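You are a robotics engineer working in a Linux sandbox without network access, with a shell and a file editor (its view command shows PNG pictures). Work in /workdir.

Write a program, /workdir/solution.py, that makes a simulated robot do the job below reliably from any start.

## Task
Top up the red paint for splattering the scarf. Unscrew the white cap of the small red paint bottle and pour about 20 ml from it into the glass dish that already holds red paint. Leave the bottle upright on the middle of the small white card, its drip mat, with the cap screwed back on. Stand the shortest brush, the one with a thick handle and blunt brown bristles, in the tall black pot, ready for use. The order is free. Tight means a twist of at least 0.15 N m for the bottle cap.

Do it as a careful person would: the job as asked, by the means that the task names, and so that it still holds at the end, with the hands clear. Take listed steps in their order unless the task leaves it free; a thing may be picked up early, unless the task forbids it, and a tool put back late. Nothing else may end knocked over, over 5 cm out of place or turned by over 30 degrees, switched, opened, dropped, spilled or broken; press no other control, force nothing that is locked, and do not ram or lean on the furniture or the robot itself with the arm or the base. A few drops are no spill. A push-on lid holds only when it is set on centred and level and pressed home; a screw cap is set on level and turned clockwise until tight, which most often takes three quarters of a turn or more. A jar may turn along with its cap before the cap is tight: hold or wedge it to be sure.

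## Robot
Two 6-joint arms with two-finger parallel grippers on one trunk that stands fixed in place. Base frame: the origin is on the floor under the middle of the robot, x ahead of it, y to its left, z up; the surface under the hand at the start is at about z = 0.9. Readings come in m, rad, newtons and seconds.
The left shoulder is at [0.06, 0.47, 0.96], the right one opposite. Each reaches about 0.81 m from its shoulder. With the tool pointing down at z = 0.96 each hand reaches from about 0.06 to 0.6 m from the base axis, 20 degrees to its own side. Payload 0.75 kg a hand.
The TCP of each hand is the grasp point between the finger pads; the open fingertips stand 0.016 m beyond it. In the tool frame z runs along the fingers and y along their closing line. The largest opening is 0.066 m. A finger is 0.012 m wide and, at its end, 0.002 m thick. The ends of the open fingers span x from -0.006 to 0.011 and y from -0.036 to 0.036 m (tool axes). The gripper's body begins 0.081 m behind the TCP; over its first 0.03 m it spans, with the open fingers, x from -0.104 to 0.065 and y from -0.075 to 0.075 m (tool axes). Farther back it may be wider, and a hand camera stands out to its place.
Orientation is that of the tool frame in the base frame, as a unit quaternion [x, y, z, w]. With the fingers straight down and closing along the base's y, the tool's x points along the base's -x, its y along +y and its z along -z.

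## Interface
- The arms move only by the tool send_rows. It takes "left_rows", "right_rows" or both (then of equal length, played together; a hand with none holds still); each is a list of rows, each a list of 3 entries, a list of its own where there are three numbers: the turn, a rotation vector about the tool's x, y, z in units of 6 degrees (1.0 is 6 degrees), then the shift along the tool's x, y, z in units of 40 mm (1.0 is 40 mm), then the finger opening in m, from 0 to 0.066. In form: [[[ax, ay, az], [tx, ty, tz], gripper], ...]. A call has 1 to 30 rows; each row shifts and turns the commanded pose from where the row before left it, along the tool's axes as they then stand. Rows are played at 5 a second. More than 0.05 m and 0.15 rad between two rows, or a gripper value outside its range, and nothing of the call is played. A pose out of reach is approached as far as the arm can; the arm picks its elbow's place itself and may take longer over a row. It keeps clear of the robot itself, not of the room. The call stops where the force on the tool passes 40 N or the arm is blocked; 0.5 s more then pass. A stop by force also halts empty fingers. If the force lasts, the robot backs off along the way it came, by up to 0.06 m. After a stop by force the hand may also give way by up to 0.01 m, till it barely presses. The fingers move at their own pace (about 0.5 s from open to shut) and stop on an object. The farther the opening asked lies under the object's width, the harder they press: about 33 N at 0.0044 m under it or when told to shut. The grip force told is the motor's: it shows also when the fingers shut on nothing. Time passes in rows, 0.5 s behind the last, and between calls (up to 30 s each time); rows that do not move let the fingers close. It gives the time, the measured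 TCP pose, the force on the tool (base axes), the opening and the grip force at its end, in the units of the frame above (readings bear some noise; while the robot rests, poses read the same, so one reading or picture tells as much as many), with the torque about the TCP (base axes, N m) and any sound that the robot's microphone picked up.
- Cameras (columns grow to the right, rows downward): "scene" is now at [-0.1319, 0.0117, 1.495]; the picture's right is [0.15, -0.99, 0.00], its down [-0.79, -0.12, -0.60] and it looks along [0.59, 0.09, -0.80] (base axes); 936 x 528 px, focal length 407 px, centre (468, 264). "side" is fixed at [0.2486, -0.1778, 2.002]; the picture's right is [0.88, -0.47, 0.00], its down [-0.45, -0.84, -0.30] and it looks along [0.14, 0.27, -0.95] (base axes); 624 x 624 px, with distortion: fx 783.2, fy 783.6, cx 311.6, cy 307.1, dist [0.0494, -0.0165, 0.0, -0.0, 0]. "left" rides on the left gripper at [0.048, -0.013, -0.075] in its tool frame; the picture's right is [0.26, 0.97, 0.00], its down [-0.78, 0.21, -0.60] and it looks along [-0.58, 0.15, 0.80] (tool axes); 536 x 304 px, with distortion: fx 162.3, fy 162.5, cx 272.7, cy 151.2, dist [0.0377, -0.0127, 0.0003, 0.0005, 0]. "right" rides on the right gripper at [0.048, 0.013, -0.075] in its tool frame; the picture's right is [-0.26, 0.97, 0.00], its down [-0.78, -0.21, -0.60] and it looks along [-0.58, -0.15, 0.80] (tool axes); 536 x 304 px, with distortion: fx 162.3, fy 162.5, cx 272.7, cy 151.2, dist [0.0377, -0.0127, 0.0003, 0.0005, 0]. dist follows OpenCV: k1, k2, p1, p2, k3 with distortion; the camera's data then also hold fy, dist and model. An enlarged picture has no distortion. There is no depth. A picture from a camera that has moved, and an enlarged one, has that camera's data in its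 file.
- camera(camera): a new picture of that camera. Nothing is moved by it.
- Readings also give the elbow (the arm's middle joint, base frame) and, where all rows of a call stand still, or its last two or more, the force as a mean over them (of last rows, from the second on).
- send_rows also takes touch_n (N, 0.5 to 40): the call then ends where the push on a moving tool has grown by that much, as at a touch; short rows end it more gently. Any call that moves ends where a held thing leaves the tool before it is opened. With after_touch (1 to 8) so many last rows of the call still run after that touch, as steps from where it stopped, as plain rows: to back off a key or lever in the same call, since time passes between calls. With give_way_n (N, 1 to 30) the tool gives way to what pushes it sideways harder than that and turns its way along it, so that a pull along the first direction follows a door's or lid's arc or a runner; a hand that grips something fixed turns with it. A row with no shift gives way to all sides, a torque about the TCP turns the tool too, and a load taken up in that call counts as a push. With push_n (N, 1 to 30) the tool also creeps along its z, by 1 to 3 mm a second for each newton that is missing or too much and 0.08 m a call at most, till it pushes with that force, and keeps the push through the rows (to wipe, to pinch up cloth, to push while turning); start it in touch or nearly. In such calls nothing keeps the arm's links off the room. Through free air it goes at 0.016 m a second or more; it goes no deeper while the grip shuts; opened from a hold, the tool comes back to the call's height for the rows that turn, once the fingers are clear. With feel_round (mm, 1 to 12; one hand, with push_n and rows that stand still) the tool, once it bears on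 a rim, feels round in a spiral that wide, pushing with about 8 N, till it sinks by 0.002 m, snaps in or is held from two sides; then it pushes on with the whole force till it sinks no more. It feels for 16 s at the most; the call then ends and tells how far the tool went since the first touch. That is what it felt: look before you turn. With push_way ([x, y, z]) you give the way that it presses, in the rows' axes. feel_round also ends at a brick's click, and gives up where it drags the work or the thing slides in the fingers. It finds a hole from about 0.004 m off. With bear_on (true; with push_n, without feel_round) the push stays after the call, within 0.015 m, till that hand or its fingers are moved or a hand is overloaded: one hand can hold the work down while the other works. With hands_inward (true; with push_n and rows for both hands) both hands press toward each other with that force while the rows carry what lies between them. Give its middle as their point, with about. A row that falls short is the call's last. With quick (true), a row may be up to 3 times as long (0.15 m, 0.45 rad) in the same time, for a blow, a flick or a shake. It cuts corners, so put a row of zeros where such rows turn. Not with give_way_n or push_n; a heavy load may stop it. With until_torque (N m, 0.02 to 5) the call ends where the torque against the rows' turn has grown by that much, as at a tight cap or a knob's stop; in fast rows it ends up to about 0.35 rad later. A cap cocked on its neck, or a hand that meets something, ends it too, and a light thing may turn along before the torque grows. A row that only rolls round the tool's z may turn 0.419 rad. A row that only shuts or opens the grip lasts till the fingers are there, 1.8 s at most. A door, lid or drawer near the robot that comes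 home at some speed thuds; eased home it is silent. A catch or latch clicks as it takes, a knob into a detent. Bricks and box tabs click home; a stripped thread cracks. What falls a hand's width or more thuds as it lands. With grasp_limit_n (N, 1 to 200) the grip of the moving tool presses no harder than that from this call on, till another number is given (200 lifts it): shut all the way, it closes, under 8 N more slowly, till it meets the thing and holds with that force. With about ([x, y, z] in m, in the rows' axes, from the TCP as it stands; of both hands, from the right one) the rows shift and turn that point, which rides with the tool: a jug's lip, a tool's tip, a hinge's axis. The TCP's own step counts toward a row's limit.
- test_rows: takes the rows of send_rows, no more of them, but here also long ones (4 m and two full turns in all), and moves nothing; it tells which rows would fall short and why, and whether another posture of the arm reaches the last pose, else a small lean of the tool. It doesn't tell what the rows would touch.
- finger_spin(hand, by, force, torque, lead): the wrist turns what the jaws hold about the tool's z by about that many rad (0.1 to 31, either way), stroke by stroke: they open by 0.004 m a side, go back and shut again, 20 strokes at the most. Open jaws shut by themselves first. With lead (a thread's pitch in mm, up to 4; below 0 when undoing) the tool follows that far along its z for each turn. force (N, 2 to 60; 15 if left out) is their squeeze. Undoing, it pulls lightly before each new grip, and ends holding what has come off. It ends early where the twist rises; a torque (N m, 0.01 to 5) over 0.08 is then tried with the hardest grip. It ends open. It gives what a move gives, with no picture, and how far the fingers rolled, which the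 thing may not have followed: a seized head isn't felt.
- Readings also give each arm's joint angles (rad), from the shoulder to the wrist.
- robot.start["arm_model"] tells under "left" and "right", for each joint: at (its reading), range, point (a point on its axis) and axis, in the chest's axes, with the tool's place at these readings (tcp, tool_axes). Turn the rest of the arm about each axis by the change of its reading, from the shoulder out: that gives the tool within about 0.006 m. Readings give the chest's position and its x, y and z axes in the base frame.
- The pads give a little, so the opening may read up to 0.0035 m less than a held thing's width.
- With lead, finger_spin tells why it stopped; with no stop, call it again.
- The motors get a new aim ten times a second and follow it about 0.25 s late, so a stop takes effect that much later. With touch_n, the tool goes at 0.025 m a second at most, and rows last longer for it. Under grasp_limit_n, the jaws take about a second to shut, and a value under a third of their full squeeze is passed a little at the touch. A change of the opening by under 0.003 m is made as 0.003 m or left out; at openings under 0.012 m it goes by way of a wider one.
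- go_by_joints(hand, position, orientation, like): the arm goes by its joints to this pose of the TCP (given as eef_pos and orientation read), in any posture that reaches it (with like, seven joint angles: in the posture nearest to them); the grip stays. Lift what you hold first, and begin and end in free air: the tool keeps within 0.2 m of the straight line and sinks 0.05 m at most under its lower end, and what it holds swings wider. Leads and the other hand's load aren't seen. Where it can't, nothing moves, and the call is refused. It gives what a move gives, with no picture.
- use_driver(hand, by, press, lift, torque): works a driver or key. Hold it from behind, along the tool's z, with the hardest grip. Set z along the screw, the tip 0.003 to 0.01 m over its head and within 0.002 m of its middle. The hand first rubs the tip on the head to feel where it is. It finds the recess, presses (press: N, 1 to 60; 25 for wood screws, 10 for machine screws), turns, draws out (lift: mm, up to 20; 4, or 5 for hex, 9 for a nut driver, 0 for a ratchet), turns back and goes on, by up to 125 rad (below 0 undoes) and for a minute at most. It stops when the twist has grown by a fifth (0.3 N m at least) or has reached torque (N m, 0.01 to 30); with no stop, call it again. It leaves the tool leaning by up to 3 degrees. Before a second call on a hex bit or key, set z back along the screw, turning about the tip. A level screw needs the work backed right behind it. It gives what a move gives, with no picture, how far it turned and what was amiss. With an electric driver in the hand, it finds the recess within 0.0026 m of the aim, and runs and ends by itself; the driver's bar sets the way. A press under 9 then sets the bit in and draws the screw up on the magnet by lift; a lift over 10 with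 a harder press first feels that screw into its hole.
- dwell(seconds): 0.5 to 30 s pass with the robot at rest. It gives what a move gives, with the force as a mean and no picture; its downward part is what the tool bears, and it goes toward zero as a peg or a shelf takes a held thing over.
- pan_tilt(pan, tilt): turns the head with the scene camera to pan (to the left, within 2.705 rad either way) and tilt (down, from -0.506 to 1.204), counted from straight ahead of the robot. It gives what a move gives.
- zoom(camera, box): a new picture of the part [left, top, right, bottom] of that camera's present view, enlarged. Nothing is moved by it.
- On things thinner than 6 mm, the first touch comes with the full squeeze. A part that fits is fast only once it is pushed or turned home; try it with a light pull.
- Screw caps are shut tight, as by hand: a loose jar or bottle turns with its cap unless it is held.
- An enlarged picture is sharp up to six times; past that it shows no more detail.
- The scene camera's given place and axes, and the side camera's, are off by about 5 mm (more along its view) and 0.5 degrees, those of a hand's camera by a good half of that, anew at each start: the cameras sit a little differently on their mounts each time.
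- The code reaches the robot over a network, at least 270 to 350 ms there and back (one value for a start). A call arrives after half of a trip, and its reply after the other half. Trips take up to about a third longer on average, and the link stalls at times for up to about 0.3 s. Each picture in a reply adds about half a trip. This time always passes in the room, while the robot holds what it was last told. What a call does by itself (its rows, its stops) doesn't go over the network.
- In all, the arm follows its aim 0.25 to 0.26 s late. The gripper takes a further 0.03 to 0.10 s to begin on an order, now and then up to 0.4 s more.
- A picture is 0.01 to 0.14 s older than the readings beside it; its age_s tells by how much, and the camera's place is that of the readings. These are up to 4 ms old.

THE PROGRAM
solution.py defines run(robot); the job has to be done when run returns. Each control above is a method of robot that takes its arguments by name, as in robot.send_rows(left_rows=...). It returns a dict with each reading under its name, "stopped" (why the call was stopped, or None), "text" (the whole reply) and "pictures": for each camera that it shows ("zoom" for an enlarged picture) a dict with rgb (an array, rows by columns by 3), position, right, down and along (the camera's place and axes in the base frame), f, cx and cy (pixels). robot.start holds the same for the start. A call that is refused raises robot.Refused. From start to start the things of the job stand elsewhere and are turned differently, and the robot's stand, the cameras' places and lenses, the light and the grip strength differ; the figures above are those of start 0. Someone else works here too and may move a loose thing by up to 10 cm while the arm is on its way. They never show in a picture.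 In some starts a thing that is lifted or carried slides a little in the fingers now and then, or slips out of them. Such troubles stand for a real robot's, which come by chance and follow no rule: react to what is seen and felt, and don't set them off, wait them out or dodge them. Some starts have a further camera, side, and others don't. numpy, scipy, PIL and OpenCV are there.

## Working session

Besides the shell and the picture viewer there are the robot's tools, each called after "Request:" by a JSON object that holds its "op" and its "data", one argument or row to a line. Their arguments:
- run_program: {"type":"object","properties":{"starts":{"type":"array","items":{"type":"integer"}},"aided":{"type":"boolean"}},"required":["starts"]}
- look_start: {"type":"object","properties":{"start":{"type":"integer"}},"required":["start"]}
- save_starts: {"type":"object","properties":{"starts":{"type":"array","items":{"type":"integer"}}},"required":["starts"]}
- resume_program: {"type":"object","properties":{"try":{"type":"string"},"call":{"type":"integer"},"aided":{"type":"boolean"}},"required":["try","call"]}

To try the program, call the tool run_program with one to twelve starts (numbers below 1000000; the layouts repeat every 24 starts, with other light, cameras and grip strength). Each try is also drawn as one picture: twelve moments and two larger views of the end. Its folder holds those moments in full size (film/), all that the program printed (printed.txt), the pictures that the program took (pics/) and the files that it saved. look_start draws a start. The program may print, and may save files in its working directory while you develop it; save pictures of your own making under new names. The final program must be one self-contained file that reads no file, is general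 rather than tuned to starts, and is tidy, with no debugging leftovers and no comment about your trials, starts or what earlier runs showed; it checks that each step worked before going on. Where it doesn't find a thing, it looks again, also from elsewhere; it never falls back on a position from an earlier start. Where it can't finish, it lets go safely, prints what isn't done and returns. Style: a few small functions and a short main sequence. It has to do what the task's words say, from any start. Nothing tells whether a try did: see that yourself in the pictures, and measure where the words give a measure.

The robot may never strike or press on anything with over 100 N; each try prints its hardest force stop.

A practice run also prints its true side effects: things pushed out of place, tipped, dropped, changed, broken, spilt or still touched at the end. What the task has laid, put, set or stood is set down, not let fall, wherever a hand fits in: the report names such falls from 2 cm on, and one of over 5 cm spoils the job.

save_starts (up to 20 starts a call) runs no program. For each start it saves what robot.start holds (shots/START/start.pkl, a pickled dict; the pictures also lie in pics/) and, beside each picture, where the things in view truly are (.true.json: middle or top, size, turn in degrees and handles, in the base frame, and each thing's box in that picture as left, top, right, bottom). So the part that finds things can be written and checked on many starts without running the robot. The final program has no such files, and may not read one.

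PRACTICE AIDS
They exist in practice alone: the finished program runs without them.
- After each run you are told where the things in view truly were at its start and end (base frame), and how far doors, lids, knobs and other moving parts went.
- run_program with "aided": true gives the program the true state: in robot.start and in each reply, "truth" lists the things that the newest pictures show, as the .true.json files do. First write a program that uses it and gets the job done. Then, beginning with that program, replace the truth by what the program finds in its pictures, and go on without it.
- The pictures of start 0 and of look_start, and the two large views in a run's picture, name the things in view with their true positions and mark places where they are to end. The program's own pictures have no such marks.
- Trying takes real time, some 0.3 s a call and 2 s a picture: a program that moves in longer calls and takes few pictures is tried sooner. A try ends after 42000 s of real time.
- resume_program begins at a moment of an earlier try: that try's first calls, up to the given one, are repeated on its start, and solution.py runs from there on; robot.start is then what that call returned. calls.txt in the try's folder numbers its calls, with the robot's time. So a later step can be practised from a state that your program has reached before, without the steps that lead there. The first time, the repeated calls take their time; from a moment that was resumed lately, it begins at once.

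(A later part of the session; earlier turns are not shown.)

```bash
cd /workdir; cat src/c_things.py src/d_arm.py
```

```text
# ---------------------------------------------------------------- the things and how they are recognised

# A thing's frame is on the table under it; one that lies has its x along its axis.
BRUSH_AXIS = shift(z=7 * MM) @ turn(1, np.pi / 2)
FALLEN_AXIS = shift(-49 * MM, 0, 17.2 * MM) @ turn(1, np.pi / 2)
GUISES = {"bottle": {"bottle": 1, "open bottle": 1, "fallen bottle": 0.72}}
OUTLINES = {
    "card": polygon(grid([63.5, -63.5], [44.45, -44.45], 0.7)[[0, 1, 3, 2]], 5 * MM),
    "table edge": lambda eye: np.vstack([segment([0, -0.3, z], [0, 0.3, z], 5 * MM) for z in (0, -0.036)]),
    "pot": revolved([(37.9, 20, 39.8, 120)], [(39.9, 124.1, 1)], 6),
    "dish": revolved([], [(34.2, 35.5, 1)], 5),
    "bottle": revolved([(17.2, 5, 17.2, 65), (15.4, 79, 15.4, 96)],
                       [(15.3, 76.9, 0), (15.1, 98.1, 1), (17, 65.6, 0), (16.1, 1, 0)], 4),
    "open bottle": revolved([(17, 5, 17, 65), (10.2, 78, 10.2, 93)],
                            [(10.2, 94.3, 1), (16.9, 65.6, 0), (16.4, 1, 0)], 3),
    "cap": revolved([(15.4, 2, 15.4, 19)], [(15.3, 0, -1), (15.1, 21.2, 1)], 2.5),
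    "brush": placed(revolved([(3.7, -72, 7, -8), (7, -3, 6.3, 20), (6.3, 22, 6.8, 50), (7.2, 54, 7.8, 72)],
                             [(7.5, 73, 1), (3, -73.5, -1), (6.3, 20, 0), (7, 52, 0)], 2.5), BRUSH_AXIS),
}
OUTLINES["fallen bottle"] = placed(OUTLINES["bottle"], FALLEN_AXIS)
BOTTLE_BALLS = np.vstack([balls(circle(12, 5, 8), 5), balls(grid(0, 0, [18, 34, 50, 62]), 17.5), balls(grid(0, 0, 85), 13)])
SHAPES = {
    "bottle": BOTTLE_BALLS,
    "open bottle": BOTTLE_BALLS,
    "fallen bottle": carry(FALLEN_AXIS, BOTTLE_BALLS),
    "cap": balls(circle(8, 8, 6), 8),
    "brush": np.vstack([balls(grid(np.linspace(-70, -30, 6), 0, 7), 5), balls(grid(np.linspace(-20, 66, 9), 0, 7), 7.5)]),
}
RED_BOTTLE = [("red", 0.9, np.vstack([arc(16.9, 67.5), arc(15.5, 72)])), ("red", 0.35, np.vstack([arc(17, z) for z in (3, 15, 30)])),
              ("red", 0, grid(0, [-21, 21], [5, 25, 45, 67]))]
BRUSH_HANDLE = grid([-69, -60, -50, -40, -30, -20, -10, 0, 15, 35, 46], 0, 9)
# A probe is a colour, the share of its points that should have it, and these points.
PROBES = {
    "card": [("white", 1, grid([-55, -20, 20, 55], [-36, 0, 36], 0)),
             ("white", 0, np.vstack([grid([-40, 0, 40], [-54, 54], 0), grid([-74, 74], [-34, 34], 0)]))],
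    "table edge": [("bare", 1, grid([-12, 5, 25], [-300, -150, 0, 150, 300], 0)),
                   ("bare", 0, grid([-4, -25], [-300, -150, 0, 150, 300], -36))],
    "pot": [("dark", 1, grid(0, [-30, -10, 10, 30], [10, 50, 90])), ("dark", 1, circle(28, 124)),
            ("dark", 0, np.vstack([grid(0, [-52, 52], [20, 70, 120]), grid([-54], [-15, 15], 0)]))],
    "dish": [("red", 1, circle(23, 20)), ("red", 1, circle(8, 20, 4)), ("red", 0, circle(44, 20))],
    "bottle": RED_BOTTLE + [("white", 0.9, grid(0, [-9, 0, 9], [86, 98])), ("red", 0, np.vstack([arc(15.4, 80), arc(15.4, 88)]))],
    "fallen bottle": [("red", 0.5, grid([19, 22], [-8, 0, 8], 30)), ("red", 0.35, grid([-45, -33, -18], [-11, 0, 11], 30)),
                      ("white", 0.8, grid([34, 43], [-8, 0, 8], 26)), ("red", 0, grid([-40, -20, 0, 20], [-24, 24], 17))],
    "open bottle": RED_BOTTLE + [("red", 0.9, np.vstack([arc(10, 82), arc(10, 91)])), ("red", 0, grid(0, [-15, 15], [84, 92]))],
    "cap": [("white", 1, circle(11, 21)), ("new", 0.6, circle(13, 12)), ("new", 0, circle(34, 5))],
    "brush": [("white", 0.9, BRUSH_HANDLE), ("new", 0.7, BRUSH_HANDLE), ("red", 0, BRUSH_HANDLE), ("white", 0, grid([60, 70], 0, 9)),
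              ("new", 0, grid([-84], 0, 0)), *(("new", 0, grid([-60, -30, 0, 30], side, 0)) for side in (-18, 18))],
}
YAWS = {"table edge": np.arange(-15, 16) * DEG, "card": np.arange(-90, 90, 6) * DEG,
        "brush": np.arange(-180, 180, 5) * DEG, "fallen bottle": np.arange(-180, 180, 8) * DEG}
WORK_AREA = grid(np.arange(180, 760, 4), np.arange(-450, 450, 4), TABLE / MM)


def ramp(value, low, high):
    return np.clip((value - low) / (high - low), 0, 1)


def redness(view, points):
    """How red the picture is at these points."""
    light = np.log(sample(view.rgb, view.project(points)) + 6.0)
    return ramp(light[..., 0] - light[..., 1], 0.45, 0.95)


def changes(view, earlier):
    """How much each pixel differs from what an earlier picture showed at that spot of the table."""
    corners = grid([300, 600], [-200, 200], TABLE / MM)
    warp = cv2.getPerspectiveTransform(*(v.project(corners).astype(np.float32) for v in (earlier, view)))
    difference = view.lab - cv2.warpPerspective(earlier.lab, warp, tuple(view.size), borderMode=cv2.BORDER_REPLICATE)
    return ramp(np.linalg.norm(difference - np.median(difference, (0, 1)), axis=2), 7, 16)


def colour_maps(view, earlier=None):
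    """How red, white, dark or like the bare table each pixel is, and how new. With nothing earlier, white counts as new."""
    light = np.log(cv2.GaussianBlur(view.rgb, (0, 0), 0.8).astype(np.float32) + 6)
    pixels = view.project(WORK_AREA[::7])
    tone = light - np.median(sample(light, pixels[view.inside(pixels)]), 0)
    r, g, b = np.moveaxis(tone, 2, 0)
    red, white = ramp(r - g, 0.3, 0.7), ramp(b, 0.25, 0.5) * ramp(g, 0.05, 0.25)
    bare = ramp(-abs(r - b), -0.25, -0.12) * ramp(-abs(g), -0.45, -0.25)
    return {"red": red, "white": white, "bare": bare, "dark": ramp(-r, 0.5, 0.8) * (1 - red),
            "new": changes(view, earlier) * (1 - bare) if earlier else white}


def likeness(view, maps, name, places, yaw=None):
    """How well the colours on and around each of the places fit a thing. With no yaw, its x points away from the camera."""
    x = unit((places - view.pose[:3, 3]) * [1, 1, 0]) if yaw is None else turn(2, yaw)[:3, 0] + 0 * places
    axes, score = np.stack([x, np.cross(UP, x), UP + 0 * x], 1), 1
    for colour, share, points in PROBES[name]:
        seen = sample(maps[colour], view.project(places[:, None] + points @ axes)).mean(1)
        score = score * (np.minimum(seen / share, 0.9 + 0.1 * seen) if share else 1 - 0.8 * seen)
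    return score


def candidates(view, maps, name, places, count=3):
    """The likeliest poses of a thing at any of the places by its colours, each with its score."""
    places = places[view.inside(view.project(places))]
    if name in YAWS:
        places = places[sample(cv2.dilate(maps[PROBES[name][0][0]], np.ones((31, 31))), view.project(places)) > 0.3]
    if not len(places):
        return []
    scores = np.array([likeness(view, maps, name, places, yaw) for yaw in YAWS.get(name, [None])]) * (1 - 0.02 * abs(places[:, 1]))
    yaws, found = YAWS.get(name, np.zeros(1)), []
    for _ in range(count):
        k, i = np.unravel_index(scores.argmax(), scores.shape)
        found.append((scores[k, i], shift(*places[i]) @ turn(2, yaws[k])))
        scores[np.ix_(np.cos(yaws - yaws[k]) > -0.5, np.linalg.norm(places - places[i], axis=1) < 0.05)] = 0
    return found
# ---------------------------------------------------------------- the arms

OPEN = 0.066
NOTHING = np.zeros((0, 4))
FINGER_TAPER = 0.35
FRICTION = np.array([0.0025, 0.015, 0.008, 0.003, 0.0035, 0.003])


class Trouble(Exception):
    """A step did not work out."""


def finger_balls():
    """One finger, on the +y side of a shut gripper, as balls in the tool's frame."""
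    parts = []
    for z in (13.5, 10.5, 7, 3, -1.5, -7, -13, -20, -29, -39, -51, -64):
        low, high, inner, radius = (np.interp(-z, [-16, 42, 58], v)
                                    for v in ([-3, -24, -29], [11, 29, 29], [0, 4, 5], [2, 12, 13]))
        parts.append(balls(grid(np.linspace(low + radius, high - radius, 4), inner + radius, z), radius))
    return np.vstack(parts)


FINGER = finger_balls()
GRIPPER_BODY = np.vstack([
    balls(grid([-7, 7], np.linspace(-63, 63, 9), -90), 17),
    balls(grid([-98, -74], [-12, 12], [-107, -125]), 16),
    balls(grid([-50, -30], 0, -124), 20),
    balls(grid([30, 53], [-13, 13], -87), 15),
    balls(grid(0, 0, [-135, -165, -200]), 38)])


def hand_balls(opening):
    finger = FINGER + [0, opening / 2, 0, 0]
    return np.vstack([finger, finger * [1, -1, 1, 1], GRIPPER_BODY])


class Arm:
    """One arm. Its joints q are as read; its poses are true ones, as far as its error is known."""

    def __init__(self, robot, hand):
        self.robot, self.hand, self.twin = robot, hand, None
        self.error = np.zeros(15)
        self.grip = self.wide = OPEN
        self.holds, self.in_hand, self.width, self.stand = None, np.eye(4), OPEN, None
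        self.take_in(robot.start, np.delete(robot.start[hand + "_joint angles"], 2))

    def take_in(self, reply, aimed=None):
        """Take in a reply's readings. The lag is how far friction holds the joints behind their aim.

        The fingers stand in a V, so they close further as a bottle held from the side creeps towards the palm.
        """
        if self.stand is not None:
            self.in_hand = shift(z=(reply[self.hand + "_opening"] - self.opening) / FINGER_TAPER) @ self.in_hand
        q = np.delete(reply[self.hand + "_joint angles"], 2)
        self.lag = np.clip((self.q + self.lag if aimed is None else aimed) - q, -FRICTION, FRICTION)
        self.q, self.opening = q, reply[self.hand + "_opening"]
        self.read = shift(*reply[self.hand + "_eef_pos"])
        self.read[:3, :3] = Rotation.from_quat(reply[self.hand + "_orientation"]).as_matrix()
        self.torque = -self.read[:3, 2] @ reply[self.hand + "_moment"]

    def note(self, reply, aimed=None):
        self.take_in(reply, aimed)
        self.twin.take_in(reply)
        return reply["stopped"]

    def wait(self, seconds=0.5):
        self.note(self.robot.dwell(seconds=seconds))

    def pose_at(self, q):
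        return shift(*self.error[6:9]) @ links(self.hand, q + self.error[:6])[2]

    @property
    def pose(self):
        return self.pose_at(self.q) @ inv(links(self.hand, self.q)[2]) @ self.read

    @property
    def thing(self):
        """The pose of what the hand holds."""
        return self.pose @ self.in_hand

    def tool_for(self, pose):
        return pose @ inv(self.in_hand)

    def camera_pose(self, q, read, error):
        """Where the hand's camera truly is, given its read pose, joint offsets, base shift and mount error."""
        true = shift(*error[6:9]) @ links(self.hand, q + error[:6])[2]
        return true @ inv(links(self.hand, q)[2]) @ read @ motion(error[9:])

    def postures(self, T):
        return postures(self.hand, shift(*-self.error[6:9]) @ T, self.error[:6])

    def follow(self, poses, q=None):
        """Joint angles along the poses, without a jump, or None."""
        path = [self.q if q is None else q]
        for T in poses:
            near = [q for q in self.postures(T) if abs(q - path[-1]).max() < 0.6]
            if not near:
                return None
            path.append(near[0])
        return path[1:]

    def balls(self, q=None, opening=None, loaded=True):
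        """The hand, its load and the forearm as balls (x, y, z, radius)."""
        elbow, wrist, T = links(self.hand, (self.q if q is None else q) + self.error[:6])
        load = carry(self.in_hand, SHAPES[self.holds]) if self.holds and loaded else NOTHING
        hand = np.vstack([hand_balls(opening or self.opening), load])
        return np.vstack([carry(T, hand), balls(np.linspace(wrist, elbow, 7)[1:], 40)]) + np.r_[self.error[6:9], 0]

    def send(self, steps, aimed=None, **options):
        """Play steps (shift and rotation vector) as rows. Gives the reason if they were stopped."""
        rows = [[(v[3:] / (6 * DEG)).tolist(), (v[:3] / 0.04).tolist(), self.grip] for v in steps]
        return self.note(self.robot.send_rows(**{self.hand + "_rows": rows}, **options), aimed)

    def play(self, path, boost=1.0):
        """Go through the joint angles, a row each, aiming ahead of them by the joints' friction."""
        for first in range(0, len(path), 30):
            steps, q, lag = [], self.q, self.lag
            aim = links(self.hand, q + lag)[2]
            part = path[first:first + 30]
            for i, goal in enumerate(part):
                ahead = part[min(i + 2, len(part) - 1)] - q
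                lag = lag + boost * np.clip(abs(ahead) / 0.002 - 0.5, 0, 1) * (FRICTION * np.sign(ahead) - lag)
                q, v = goal, twist(inv(aim) @ links(self.hand, goal + lag)[2])
                steps.append(v / max(1, np.linalg.norm(v[:3]) / 0.049, np.linalg.norm(v[3:]) / 0.149))
                aim = aim @ motion(steps[-1])
            stopped = self.send(steps, q + lag)
            if stopped:
                raise Trouble(f"the {self.hand} arm was stopped ({stopped})")

    def trace(self, poses):
        path = self.follow(poses)
        if path is None:
            raise Trouble(f"the {self.hand} arm cannot follow its way")
        self.play(path)

    def line(self, goal, step=0.01, tolerance=0.005):
        """Move straight to a pose, close in on it, and take back the aim so that the joints do not creep on."""
        self.trace(between(self.pose, goal, step, 6 * step))
        for slack in np.array([0, 0, 0, 0.3, 0.6, 0.9, 1.2, 1.5]) * MM:
            miss = twist(inv(self.pose) @ goal)
            if max(np.linalg.norm(miss[:3]), np.linalg.norm(miss[3:]) / 8) < tolerance + slack:
                break
            self.play(self.follow([goal]) or [], boost=0.7)
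        self.send([twist(inv(links(self.hand, self.q + self.lag)[2]) @ links(self.hand, self.q)[2])], self.q)
        log("line", self.hand, (self.pose[:3, 3] - goal[:3, 3]) / MM)  #D

    def sink(self, goal, step=0.0025, press=0.009):
        """Lower the tool in short steps, steering with arm and wrist, till it is at the goal or something holds it up.

        That shows in how far it trails its aim: by press near the goal, and by more where it is still high.
        """
        def nudge(v):
            aimed = self.follow([self.pose_at(self.q + self.lag) @ motion(v)])
            if not aimed:
                raise Trouble(f"the {self.hand} hand cannot go down")
            return self.send([v], aimed[0])
        self.trace([above(self.pose, -1.5 * MM)])
        height, trail, stopped = (self.pose - goal)[2, 3], 0, None
        while height > 0 and trail < press + max(0, height - 0.008) and not stopped:
            miss = twist(inv(self.pose) @ above(goal, height))
            aside = 0.7 * miss[:3] / max(1, np.linalg.norm(miss[:3]) / 0.004)
            stopped = nudge(np.r_[aside - step * self.pose[2, :3], np.cross(UP, aside) / HAND + 0.3 * miss[3:]])
            before, height = height, (self.pose - goal)[2, 3]
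            trail = max(0, trail + step - (before - height))
            TRAIL.append((self.pose - goal)[:3, 3] / MM)  #D
        if trail > 0.003 and not stopped:
            nudge(np.r_[(trail - 0.003) * self.pose[2, :3], 0, 0, 0])
        log("sink", self.hand, trail / MM, twist(inv(goal) @ self.pose)[3:] / DEG, trail_text())  #D

    def roll(self, end, pitch=0.0, rate=0.1, **options):
        """Roll the tool towards this reading of its last joint, along a thread, by one call's worth at most."""
        angle = np.clip(end - self.q[5], -30 * rate, 30 * rate)
        count = min(30, int(abs(angle) / rate) + 1)
        step = np.array([0, 0, pitch / (2 * np.pi), 0, 0, 1]) * SIGN[self.hand] * angle / count
        return self.send([step] * count, **options)

    def open(self, opening=None):
        """Open the fingers, by default as wide as they were last."""
        self.grip = self.wide = opening or self.wide
        self.holds = self.stand = None
        self.send(np.zeros((2, 6)))

    def shut(self, force=200):
        self.grip = 0.0
        self.send(np.zeros((2, 6)), grasp_limit_n=force)
        self.width = self.opening

    def check_hold(self):
        """Make sure that the shut fingers still have between them what they were shut on."""
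        if self.grip or self.opening < max(self.width / 2, 0.004):
            self.holds = self.stand = None
            raise Trouble(f"the {self.hand} hand holds nothing")
```

```bash
cd /workdir; cat src/e_cell.py src/f_moves.py
```

```text
# ---------------------------------------------------------------- the work place

CYLINDERS = {"pot": (0.041, 0.126), "dish": (0.035, 0.037), "bottle": (0.018, 0.1), "cap": (0.016, 0.022)}
LYING = {"brush": 0.007, "fallen bottle": 0.0172}
LANDMARKS = ("card", "pot", "dish", "bottle")
CLUTTER_HEIGHT, FARTHEST = 0.17, 0.46
HEAD_SPREAD = np.array([0.005, 0.005, 0.008, 0.012, 0.012, 0.012])
ARM_SPREAD = np.r_[np.array([1, 0.5, 0.5, 2.5, 2, 3]) * DEG, np.array([6, 3, 3, 2, 2, 3.5]) * MM, [0.25 * DEG] * 3]


class Cell:
    """The robot and what it knows about the table."""

    def __init__(self, robot):
        self.robot, self.rng = robot, np.random.default_rng(1)
        self.left, self.right = self.arms = Arm(robot, "left"), Arm(robot, "right")
        self.left.twin, self.right.twin = self.right, self.left
        self.head = np.zeros(6)
        self.places, self.shapes, self.clutter = {"table edge": shift(0.15, 0, TABLE)}, {}, NOTHING
        self.camera, self.earlier, self.loose = None, None, ["table edge", *LANDMARKS, "brush"]
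        self.spot, self.grip, self.first_level, self.tilt = None, None, None, 70 * DEG

    def looks(self, name):
        """The name of the shape that a thing has just now."""
        return self.shapes.get(name, name)

    def aim_head(self, pan=0.0, tilt=0.75):
        self.robot.pan_tilt(pan=pan, tilt=tilt)
        self.camera = View(self.robot.camera(camera="scene")["pictures"]["scene"])

    def block(self, view):
        view.blockers = carry(inv(view.pose), np.vstack([arm.balls(loaded=False) for arm in self.arms])) + [0, 0, 0, 2 * MM]
        return view

    def zoom(self, point, radius):
        """An enlarged scene picture of what lies within the radius of a point."""
        self.camera.pose = self.camera.read @ motion(self.head)
        middle = self.camera.project(np.array(point, float))
        half = self.camera.f * radius / np.linalg.norm(point - self.camera.pose[:3, 3])
        half = np.minimum(max(half, 45) * np.array([1.77, 1]), self.camera.size / 2)
        middle = np.clip(middle, half, self.camera.size - half)
        box = np.r_[middle - half, middle + half].round().astype(int).tolist()
        view = View(self.robot.zoom(camera="scene", box=box)["pictures"]["zoom"])
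        view.pose = view.read @ motion(self.head)
        return self.block(view)

    def overview(self):
        return self.zoom([0.47, -0.03, TABLE], 0.33)

    def snapshot(self, arm):
        """A picture from a hand's camera."""
        arm.wait()
        view = View(self.robot.camera(camera=arm.hand)["pictures"][arm.hand])
        view.pose = arm.camera_pose(arm.q, view.read, arm.error)
        self.block(view)
        view.blockers = view.blockers[view.blockers[:, 2] > view.blockers[:, 3] + 5 * MM]
        return view

    def near_edge(self, inset, y):
        edge = self.places["table edge"]
        return shift(*(edge @ shift(inset, y - edge[1, 3]))[:3, 3])

    def obstacles(self, without=()):
        """The table and the things on it as upright cylinders."""
        found = [[*(self.places["table edge"] @ shift(100))[:2, 3], 100, TABLE - 0.02 * ("table" in without)]]
        for name, place in self.places.items():
            if name not in without and self.looks(name) in LYING:
                found.extend([x, y, r + 2 * MM, z + r] for x, y, z, r in carry(place, SHAPES[self.looks(name)]))
            elif name not in without and name in CYLINDERS:
                found.append([*place[:2, 3], CYLINDERS[name][0], TABLE + CYLINDERS[name][1]])
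        if "brush" not in self.loose:
            found.append([*self.places["pot"][:2, 3], 0.05, TABLE + 0.15])
        return np.vstack([found, NOTHING if "clutter" in without else self.clutter])

    def room(self, arm, without=(), **shape):
        """A function that tells the arm's clearance from everything else at given joint angles."""
        cylinders, others = self.obstacles(without), arm.twin.balls()

        def clearance(q):
            spheres = arm.balls(q, **shape)
            return min(gaps(spheres, cylinders).min(), ball_gap(spheres, others))
        return clearance

    def route(self, arm, goal, without=(), margin=0.025):
        """Joint angles, a row apart, on a free way to the goal: direct, or else the shortest of a few by raised postures."""
        clearance = self.room(arm, without)

        def leg(a, b):
            n = int(np.ceil(max(abs(b - a) @ [0.7, 0.7, 0.45, 0.15, 0.2, 0] / 0.04, abs(b - a).sum() / 0.13, 1)))
            return list(np.linspace(a, b, n + 1)[1:])

        def raised(q):
            return q + self.rng.normal([0, -0.2, -0.1, 0, 0, 0], [0.15, 0.25, 0.25, 0.3, 0.3, 0.3])
        ends = [(arm.pose_at(q)[:3, 3], clearance(q)) for q in (arm.q, goal)]

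        def free(q):
            point = arm.pose_at(q)[:3, 3]
            need = min(margin, *(max(gap, 0) * 0.8 + 0.1 * np.linalg.norm(point - end) - 2 * MM for end, gap in ends))
            return (q > JOINT_LOW).all() and (q < JOINT_HIGH).all() and q[2] > 0.4 and point[0] > 0.1 and clearance(q) > need
        found = []
        for attempt in range(300):
            vias = [[], [raised((arm.q + goal) / 2)], [raised(arm.q), raised(goal)]][attempt and 1 + attempt % 2]
            stops = [arm.q, *vias, goal]
            path = [q for a, b in zip(stops, stops[1:]) for q in leg(a, b)]
            if all(free(q) for q in vias + path[::4] + path):
                found.append(path)
            if found and (attempt == 0 or len(found) > 3):
                break
        if not found:
            raise Trouble(f"the {arm.hand} arm finds no free way")
        return min(found, key=len)

    def travel(self, arm, goal, without=()):
        """Take the arm to the joint angles through free air."""
        arm.play(self.route(arm, goal, without))

    def park(self, *arms):
        for arm in arms or self.arms:
            goal = min(arm.postures(tool_pose([0.25, -0.5 * SIGN[arm.hand], 1.16], 0, np.pi / 2)), key=lambda q: abs(q[3]))
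            if abs(goal - arm.q).max() > 0.15:
                self.travel(arm, goal)


# ---------------------------------------------------------------- finding things

def fit_poses(views, things, reach):
    """Fit things, each (outline, guess, spread, pivot), to pictures of which the first has the trusted camera.

    Gives their poses and the edges' support for each.
    """
    n = len(things)
    spread = np.concatenate([thing[2] for thing in things] + [[0.002] * 3 + [0.015] * 3] * (len(views) - 1))

    def pose(i, x):
        _, guess, _, pivot = things[i]
        return guess @ pivot @ motion(x[6 * i:]) @ inv(pivot)

    def camera(k, x):
        return views[k].pose @ motion(x[6 * (n + k - 1):]) if k else views[0].pose
    sightings = [(view, things[i][0], lambda x, i=i, k=k: inv(camera(k, x)) @ pose(i, x))
                 for i in range(n) for k, view in enumerate(views)]
    x, roll = np.zeros(len(spread)), min(max(spread[3:6]), 8 * DEG)
    for share in (1, 0.4):
        matches = [m for sighting in sightings for m in overlay_matches([sighting], x, spread, reach * share, roll * share)]
        x = refine(sightings, solve(matches, x, spread, 2), spread, (7, 4, 2.5, 2))
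    sketch(sightings, x)  #D
    return [pose(i, x) for i in range(n)], [support(sightings[i * len(views):][:len(views)], x) for i in range(n)]


def fit_on_table(view, name, guess, reach=40, doubt=(0.02, 0.02)):
    """The pose of a thing that rests on the table, from one picture, and the edges' support."""
    spread = [*doubt, 1e-6, 1e-6, 1e-6, 0.2 if name in YAWS else 1e-6]
    (pose,), (held,) = fit_poses([view], [(OUTLINES[name], guess, spread, np.eye(4))], reach)
    return pose, held


def close_up(cell, name, place):
    return cell.zoom(place[:3, 3] + UP * CYLINDERS.get(name, (0, 0))[1] / 2, 0.095)


def search(cell, view, maps, name, enlarge):
    """Note a thing's shape and place, if a picture shows it by its colours and its outline. Tells whether it does."""
    places = WORK_AREA[apply(inv(cell.places["table edge"]), WORK_AREA)[:, 0] < FARTHEST]
    guesses = [(score * odds, shape, guess) for shape, odds in GUISES.get(name, {name: 1}).items()
               for score, guess in candidates(view, maps, shape, places)]
    best, seen = 0.33, None
    for score, shape, guess in sorted(guesses, key=first_item, reverse=True):
        if score > best:
            if enlarge and (seen is None or apart(guess, seen) > 0.03):
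                seen, view = guess, close_up(cell, name, guess)
            place, held = fit_on_table(view, shape, guess)
            if score * held > best:
                best, cell.shapes[name], cell.places[name] = score * held, shape, place
    log("search", cell.looks(name), best, cell.places[name][:2, 3] if best > 0.33 else None)  #D
    return best > 0.33


def find_clutter(cell, view, maps):
    """Whatever else stands on the table, as tall thin cylinders."""
    known = [np.c_[np.tile([x, y], (5, 1)), np.linspace(TABLE, top, 5), [radius + 0.015] * 5]
             for x, y, radius, top in cell.obstacles(["clutter"])[1:]]
    view.blockers = np.vstack([view.blockers, carry(inv(view.pose), np.vstack(known))])
    points = apply(inv(view.pose), WORK_AREA)
    odd = sample(np.maximum(maps["bare"], maps["white"]), view.pixels(points)) < 0.4
    odd &= view.inside(view.pixels(points)) & (apply(inv(cell.places["table edge"]), WORK_AREA)[:, 0] > 0.02)
    odd[odd] = ~view.hidden(points[odd] * 1.1)
    odd = odd.reshape(-1, len(np.unique(WORK_AREA[:, 0]))).astype(np.uint8)
    odd = cv2.erode(odd, np.ones((4, 4), np.uint8))[::3, ::3] > 0
    spots = WORK_AREA.reshape(-1, len(np.unique(WORK_AREA[:, 0])), 3)[::3, ::3][odd]
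    return np.c_[spots[:, :2], np.tile([0.012, TABLE + CLUTTER_HEIGHT], (len(spots), 1))]


def viewpoints(cell):
    """Pictures of the table, each with whether it can be enlarged: from the head, the head turned, and the free hands."""
    yield cell.overview(), True
    try:
        for pan, tilt in ((0.3, 0.9), (-0.3, 0.6)):
            cell.aim_head(pan, tilt)
            yield cell.overview(), True
    finally:
        cell.aim_head()
    for arm in cell.arms:
        if arm.grip:
            for q in arm.postures(tool_pose([0.38, -0.13 * SIGN[arm.hand], 1.17], 0, np.pi / 2, np.pi / 2 * SIGN[arm.hand]))[:1]:
                cell.travel(arm, q)
                view = cell.snapshot(arm)
                cell.park(arm)
                yield view, False


def survey(cell, *names):
    """Find the things anew, from as many viewpoints as it takes."""
    missing, first = list(names), None
    with closing(viewpoints(cell)) as views:
        for view, enlarge in views:
            maps = colour_maps(view, None if first else cell.earlier)
            first = first or (view, maps)
            missing = [name for name in missing if not search(cell, view, maps, name, enlarge)]
            if not missing:
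                return first
    raise Trouble(f"the {missing[0]} was not found")


def survey_all(cell):
    """With the arms out of the way, find everything on the table. The picture is kept, with the brush blacked out."""
    cell.park()
    view, maps = survey(cell, *cell.loose)
    cell.clutter = find_clutter(cell, view, maps)
    if "brush" in cell.loose:
        ends = view.project(apply(cell.places["brush"], grid([-72, 72], 0, 8))).astype(int)
        cv2.line(view.lab, *ends.tolist(), (0, 0, 0), 12)
        cell.earlier = view


# ---------------------------------------------------------------- calibration

def lookouts(cell, arm, count):
    """Well spread postures high over the table from which the hand's camera sees the landmarks."""
    camera = View(cell.robot.start["pictures"][arm.hand])
    mount = inv(Arm(cell.robot, arm.hand).read) @ camera.read
    camera.blockers = carry(inv(mount), hand_balls(OPEN)[:2 * len(FINGER)]) + [0, 0, 0, 8 * MM]
    marks = np.array([cell.places[name][:3, 3] for name in LANDMARKS])
    good, clearance = [], cell.room(arm)
    for _ in range(20000):
        point = cell.rng.uniform([0.2, -0.3, 1.06], [0.5, 0.3, 1.2])
        heading, pitch, roll = cell.rng.uniform([-0.7, 0.3, -3], [0.7, 1.7, 3])
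        T = tool_pose(point, bearing(arm.hand, point) + heading, pitch, roll)
        seen = apply(inv(T @ mount), marks)
        shows = (seen[:, 2] > 0) & camera.inside(camera.pixels(seen), 60) & ~camera.hidden(seen)
        if shows[0] and shows.sum() >= 3 and seen[0, 2] < 0.33 and apply(T, GRIPPER_BODY[:, :3])[:, 2].min() > 1.08:
            good += [q for q in arm.postures(T) if q[4] > 0.25 and abs(q[3]) < 1.4 and q[2] > 0.9 and clearance(q) > 0.025]
        if len(good) >= 40:
            break
    good, chosen = np.array(good), []
    for _ in range(min(count, len(good))):
        spacing = cdist(good * [1, 1, 1, 1, 1, 0.5], np.array(chosen or [good.mean(0)]) * [1, 1, 1, 1, 1, 0.5]).min(1)
        chosen.append(good[spacing.argmax()])
    return sorted(chosen, key=lambda q: q[5])


def adjust(cell, zooms, shots):
    """Fit the errors of the head and the arms and the landmarks' places to all pictures at once."""
    first = {name: 36 + 3 * i for i, name in enumerate(LANDMARKS)}
    spread = np.r_[HEAD_SPREAD, ARM_SPREAD, ARM_SPREAD, [0.05, 0.05, 0.1], [0.05, 0.05, 1e-6] * 3]
    x = np.r_[cell.head, cell.left.error, cell.right.error, np.zeros(12)]

    def place(name, x):
        dx, dy, yaw = x[first[name]:][:3]
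        return cell.places[name] @ shift(dx, dy) @ turn(2, yaw)

    def sighting(view, name, camera):
        return view, OUTLINES[cell.looks(name)], lambda x: inv(camera(x)) @ place(name, x)
    sightings = [sighting(view, name, lambda x, view=view: view.read @ motion(x[:6])) for name, view in zooms.items()]
    matches = edge_matches(sightings, x, 4)
    for arm, q, view in shots:
        at = 6 + 15 * cell.arms.index(arm)
        rough = [sighting(view, name, lambda x, view=view: view.read @ motion(x[:6])) for name in zooms]
        seen = [sighting(view, name, lambda x, a=arm, q=q, view=view, at=at: a.camera_pose(q, view.read, x[at:at + 15]))
                for name in zooms]
        alone = [(view, outline, lambda y, pose=pose: pose(np.r_[y, x[6:]])) for _, outline, pose in rough]
        loose, y = np.array([0.008] * 3 + [0.04] * 3), np.zeros(6)
        y = solve(overlay_matches(alone, y, 3 * loose, 50, 7 * DEG), y, loose * [0.3, 0.3, 0.3, 1, 1, 1], 2)
        y = refine(alone, y, loose)
        if support(alone, y) > 0.35:
            matches += [(view, s[2], *m[2:]) for s, m in zip(seen, edge_matches(alone, y, 3))]
            sightings += seen
    for noise in (10, 3, 1):
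        x = solve(matches, x, spread, noise)
    x = refine(sightings, x, spread, (6, 4, 2.5, 2))
    cell.head, cell.left.error, cell.right.error = x[:6], x[6:21], x[21:36]
    fit = support(sightings, x)
    for name in zooms:
        cell.places[name] = place(name, x)
    return fit


def calibrate(cell):
    """Look at the landmarks with all cameras, giving the tall pot a wide berth while the arms' errors are unknown."""
    cell.clutter = np.vstack([cell.clutter, [*cell.places["pot"][:2, 3], 0.15, TABLE + 0.14]])
    zooms = {name: close_up(cell, name, cell.places[name]) for name in LANDMARKS}
    adjust(cell, zooms, [])
    shots = []
    for arm in cell.arms:
        for q in lookouts(cell, arm, 6):
            cell.travel(arm, q)
            view = cell.snapshot(arm)
            shots.append((arm, arm.q, view))
        cell.park(arm)
    return adjust(cell, zooms, shots)


def prepare(cell):
    """Find the things and calibrate the cameras and the arms on them, again if one was moved meanwhile."""
    cell.park()
    cell.aim_head()
    survey_all(cell)
    fit = calibrate(cell)
    before = dict(cell.places)
    survey_all(cell)
    log("calibrated", fit, [apart(before[name], cell.places[name]) / MM for name in LANDMARKS])  #D
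    if fit < 0.6 or max(apart(before[name], cell.places[name]) for name in LANDMARKS) > 0.005:
        raise Trouble("the calibration does not agree with the pictures")
# ---------------------------------------------------------------- choosing poses, picking and placing

AMPLE, LIFT = 0.03, 0.035
NO_WAY = (0, None, None)
# How wide the fingers open for a grip, and the least and the most that they read when shut on it.
JAWS = {"brush": (0.032, 0.007, 0.016), "bottle": (0.054, 0.023, 0.034), "cap": (0.054, 0.025, 0.0305), "body": (OPEN, 0.024, 0.034)}


def ease(q):
    """How far a posture is from stretch, a straight wrist and the joints' ends, on the scale of a clearance."""
    ends = min((q - JOINT_LOW).min(), (JOINT_HIGH - q).min())
    return AMPLE * min((q[2] - 0.55) / 0.5, (abs(q[4]) - 0.12) / 0.35, (ends - 0.03) / 0.3)


def merit(values):
    """A worst-case score, with the mean as a tie-breaker."""
    values = np.minimum(values, AMPLE)
    return values.min() + 0.2 * values.mean() * (values.min() > 0)


def best_way(cell, arm, ways, without=(), start=None, **shape):
    """Of several ways (lists of poses) the roomiest one: its score, itself and the joint angles at its start."""
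    clearance, best = cell.room(arm, without, **shape), NO_WAY
    for way in ways:
        for q in [start] if start is not None else [q for q in arm.postures(way[0]) if abs(q[3]) < 1.9]:
            path = arm.follow([T for a, b in zip(way, way[1:]) for T in between(a, b, 0.03, 0.2)], q)
            if path is None:
                continue
            eases = [ease(p) for p in [q] + path]
            if merit(eases + [AMPLE] * len(eases)) > best[0]:
                score = merit(eases + [clearance(p) for p in [q] + path]) * (1 - 0.03 * abs(q[3]) - 0.01 * abs(q[5]))
                best = max(best, (score, way, q), key=first_item)
    return best


def require(plan, what):
    if plan[0] <= 0:
        raise Trouble(f"there is no room to {what}")
    return plan[1:]


def look_at(cell, arm, name):
    """Make sure with a hand's camera that a thing is about where it is thought to be, and note its exact place.

    A camera that looks along the table tells the place only sideways, and the head's has to confirm it.
    """
    shape, known, level = cell.looks(name), cell.places[name], arm.pose[2, 2] > -0.3
    fits = [fit_on_table(cell.snapshot(arm), shape, known, 30, (1e-6 if level else 0.008, 0.008))]
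    if level:
        fits.append(fit_on_table(close_up(cell, name, known), shape, known))
    log("look", name, [((inv(known) @ place)[:2, 3] / MM, held) for place, held in fits])  #D
    if fits[-1][1] < 0.45 or max(apart(place, known) for place, _ in fits) > 0.012:
        raise Trouble(f"the {name} is not where it was")
    cell.places[name] = fits[0][0]


def close_on(cell, arm, name, grip, jaws):
    """Steer by the hand's camera to the grip, a pose in the thing's frame, and shut the fingers; if need be less deep."""
    look_at(cell, arm, name)
    for back in (0, 3 * MM):
        arm.line(behind(cell.places[name] @ grip, back), 0.005, MM)
        in_hand = inv(arm.pose) @ cell.places[name]
        arm.shut()
        log("grasp", name, arm.hand, arm.opening, cell.robot.last[arm.hand + "_grip_force"])  #D
        if JAWS[jaws][1] < arm.opening < JAWS[jaws][2]:
            arm.in_hand = shift(y=-(in_hand @ grip)[1, 3]) @ in_hand
            return
        arm.open()
    raise Trouble(f"the {arm.hand} hand missed the {name}")


def grasp(cell, arm, name, way, q, jaws):
    """Go to the start of the way and grasp the thing at its second pose."""
    grip = inv(cell.places[name]) @ way[1]
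    arm.open(JAWS[jaws][0])
    cell.travel(arm, q)
    look_at(cell, arm, name)
    arm.line(behind(cell.places[name] @ grip, 0.035), tolerance=2 * MM)
    close_on(cell, arm, name, grip, jaws)


def follow_slide(cell, arm):
    """See anew where the held thing sits in the hand. It can only have slid along the finger pads."""
    views = [cell.snapshot(arm), cell.zoom(arm.pose[:3, 3], 0.09)]
    arm.check_hold()
    dump(arm, views)  #D
    spread, best = [0.008, 0.0005, 0.008, 0.005, 0.15, 0.005], (0, None)
    for swing, outwards in ((0, 0), (0.25, 0), (-0.25, 0), (0, 0.01), (0, -0.01), (0.5, 0), (-0.5, 0)):
        guess = shift(z=outwards) @ turn(1, swing) @ arm.in_hand
        (pose,), (held,) = fit_poses(views, [(OUTLINES[arm.holds], arm.pose @ guess, spread, inv(guess))], 30)
        best = max(best, (held - 0.1 * abs(swing), inv(arm.pose) @ pose), key=first_item)
        if best[0] > 0.7:
            break
    log("held", arm.holds, best[1] is not None and twist(best[1] @ inv(arm.in_hand)) / MM, best[0], truth_in_hand(arm))  #D
    if best[0] < 0.4:
        raise Trouble(f"the {arm.holds} in the {arm.hand} hand cannot be made out")
    arm.in_hand = best[1]


def pick_up(cell, arm, name, way, q):
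    grasp(cell, arm, name, way, q, name)
    arm.holds = cell.looks(name)
    arm.line(above(arm.pose, LIFT), tolerance=0.01)
    follow_slide(cell, arm)


def let_go(arm):
    arm.open()
    arm.line(behind(arm.pose, 0.07), 0.007, 0.01)


def kind(shape):
    return shape.split()[-1]


def over_table(T, opening):
    """The tool's pose set a little lower, as far as the fingers stay off the table."""
    fingers = carry(T, hand_balls(opening))
    return above(T, max(-2 * MM, TABLE - (fingers[:, 2] - fingers[:, 3]).min()))


def plan_put(cell, arm, shape, grip, place):
    """The best way to set down a thing held by this grip. One that stands is turned as suits the arm."""
    opening = JAWS[kind(shape)][0]
    ends = [over_table(place @ turn(2, yaw) @ grip, opening) for yaw in ([0] if shape in LYING else np.arange(0, 360, 15) * DEG)]
    ways = [[above(T, LIFT), T, behind(T, 0.07)] for T in ends]
    return best_way(cell, arm, ways, [kind(shape), "table"], opening=opening, loaded=False)


def put_down(cell, arm, place, look=True):
    """Carry the held thing to a place on the table and set it down."""
    shape = arm.holds
    way, q = require(plan_put(cell, arm, shape, inv(arm.in_hand), place), f"put the {shape} down")
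    place = upright(way[1] @ arm.in_hand, place)
    cell.travel(arm, q, [kind(shape)])
    if look:
        follow_slide(cell, arm)
    goal = over_table(arm.tool_for(place), arm.opening)
    arm.line(above(goal, 0.022), tolerance=3 * MM)
    arm.sink(goal)
    cell.shapes[kind(shape)], cell.places[kind(shape)] = shape, place
    let_go(arm)


# ---------------------------------------------------------------- things that lie

def lying_grips(shape, alongs, slants):
    """The tool in a lying thing's frame, slanted towards its -x, the fingertips just clear of the table."""
    grips = []
    for along, slant, roll in product(alongs, np.array(slants) * DEG, (0, np.pi)):
        T = tool_pose([along, 0, LYING[shape]], np.pi, slant, roll) @ shift(-0.004)
        finger = carry(T, FINGER)
        grips.append(T @ shift(z=((finger[:, 2] - finger[:, 3]).min() - MM) / np.sin(slant)))
    return grips


def plan_take(cell, arm, name, grip, place):
    T = place @ grip
    return best_way(cell, arm, [[behind(T, 0.07), T, above(T, LIFT)]], [name, "table"], opening=JAWS[name][0])


def best_take(cell, name, uses, place):
    """Of the uses, each (score, arm, grip), the best one for a thing that lies at the place."""
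    best = NO_WAY
    for score, arm, grip in sorted(uses, key=first_item, reverse=True):
        if score > best[0]:
            best = max(best, (min(score, plan_take(cell, arm, name, grip, place)[0]), arm, grip), key=first_item)
    return best


def plan_relay(cell, name, uses):
    """The best (score, arm, grip, place) by which to lay a thing handier on the table first."""
    shape, best = cell.looks(name), NO_WAY
    takes = [(plan_take(cell, arm, name, grip, cell.places[name])[0], arm, grip)
             for arm in cell.arms for grip in lying_grips(shape, (0.037, -0.015), (70, 90, 110))]
    others = np.vstack([cell.obstacles([name])[1:], [*cell.places["card"][:2, 3], 0.065, TABLE + 0.02]])
    for y, yaw in product(np.arange(-0.3, 0.16, 0.05), np.arange(0, 360, 30) * DEG):
        place = cell.near_edge(0.04 + LYING[shape] + 0.045 * abs(np.cos(yaw)), y) @ turn(2, yaw)
        free = 2 * gaps(carry(place, SHAPES[shape]), others).min()
        onward = min(free, best_take(cell, name, [use for use in uses if use[0] > best[0]], place)[0]) if free > best[0] else 0
        if onward > best[0]:
            score, arm, grip = best_take(cell, name, takes, place)
            best = max(best, (min(score, onward) - 0.01 * apart(place, cell.places[name]), arm, grip, place), key=first_item)
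    return best


def take_lying(cell, name, grips, plan_use):
    """Pick a lying thing up by the grip that best suits its use, and give the arm. One that lies awkwardly is first laid handier."""
    def pick(arm, grip):
        pick_up(cell, arm, name, *require(plan_take(cell, arm, name, grip, cell.places[name]), f"take the {name}"))
        return arm
    uses = [(plan_use(arm, grip)[0], arm, grip) for arm in cell.arms for grip in grips]
    direct = best_take(cell, name, uses, cell.places[name])
    relay = plan_relay(cell, name, uses) if direct[0] < 0.02 else NO_WAY
    log("lying plans", name, direct[0], relay[0])  #D
    if relay[0] > max(1.2 * direct[0], 0):
        put_down(cell, pick(*relay[1:3]), relay[3])
        survey_all(cell)
        direct = best_take(cell, name, uses, cell.places[name])
    return pick(*require(direct, f"take the {name}"))
```

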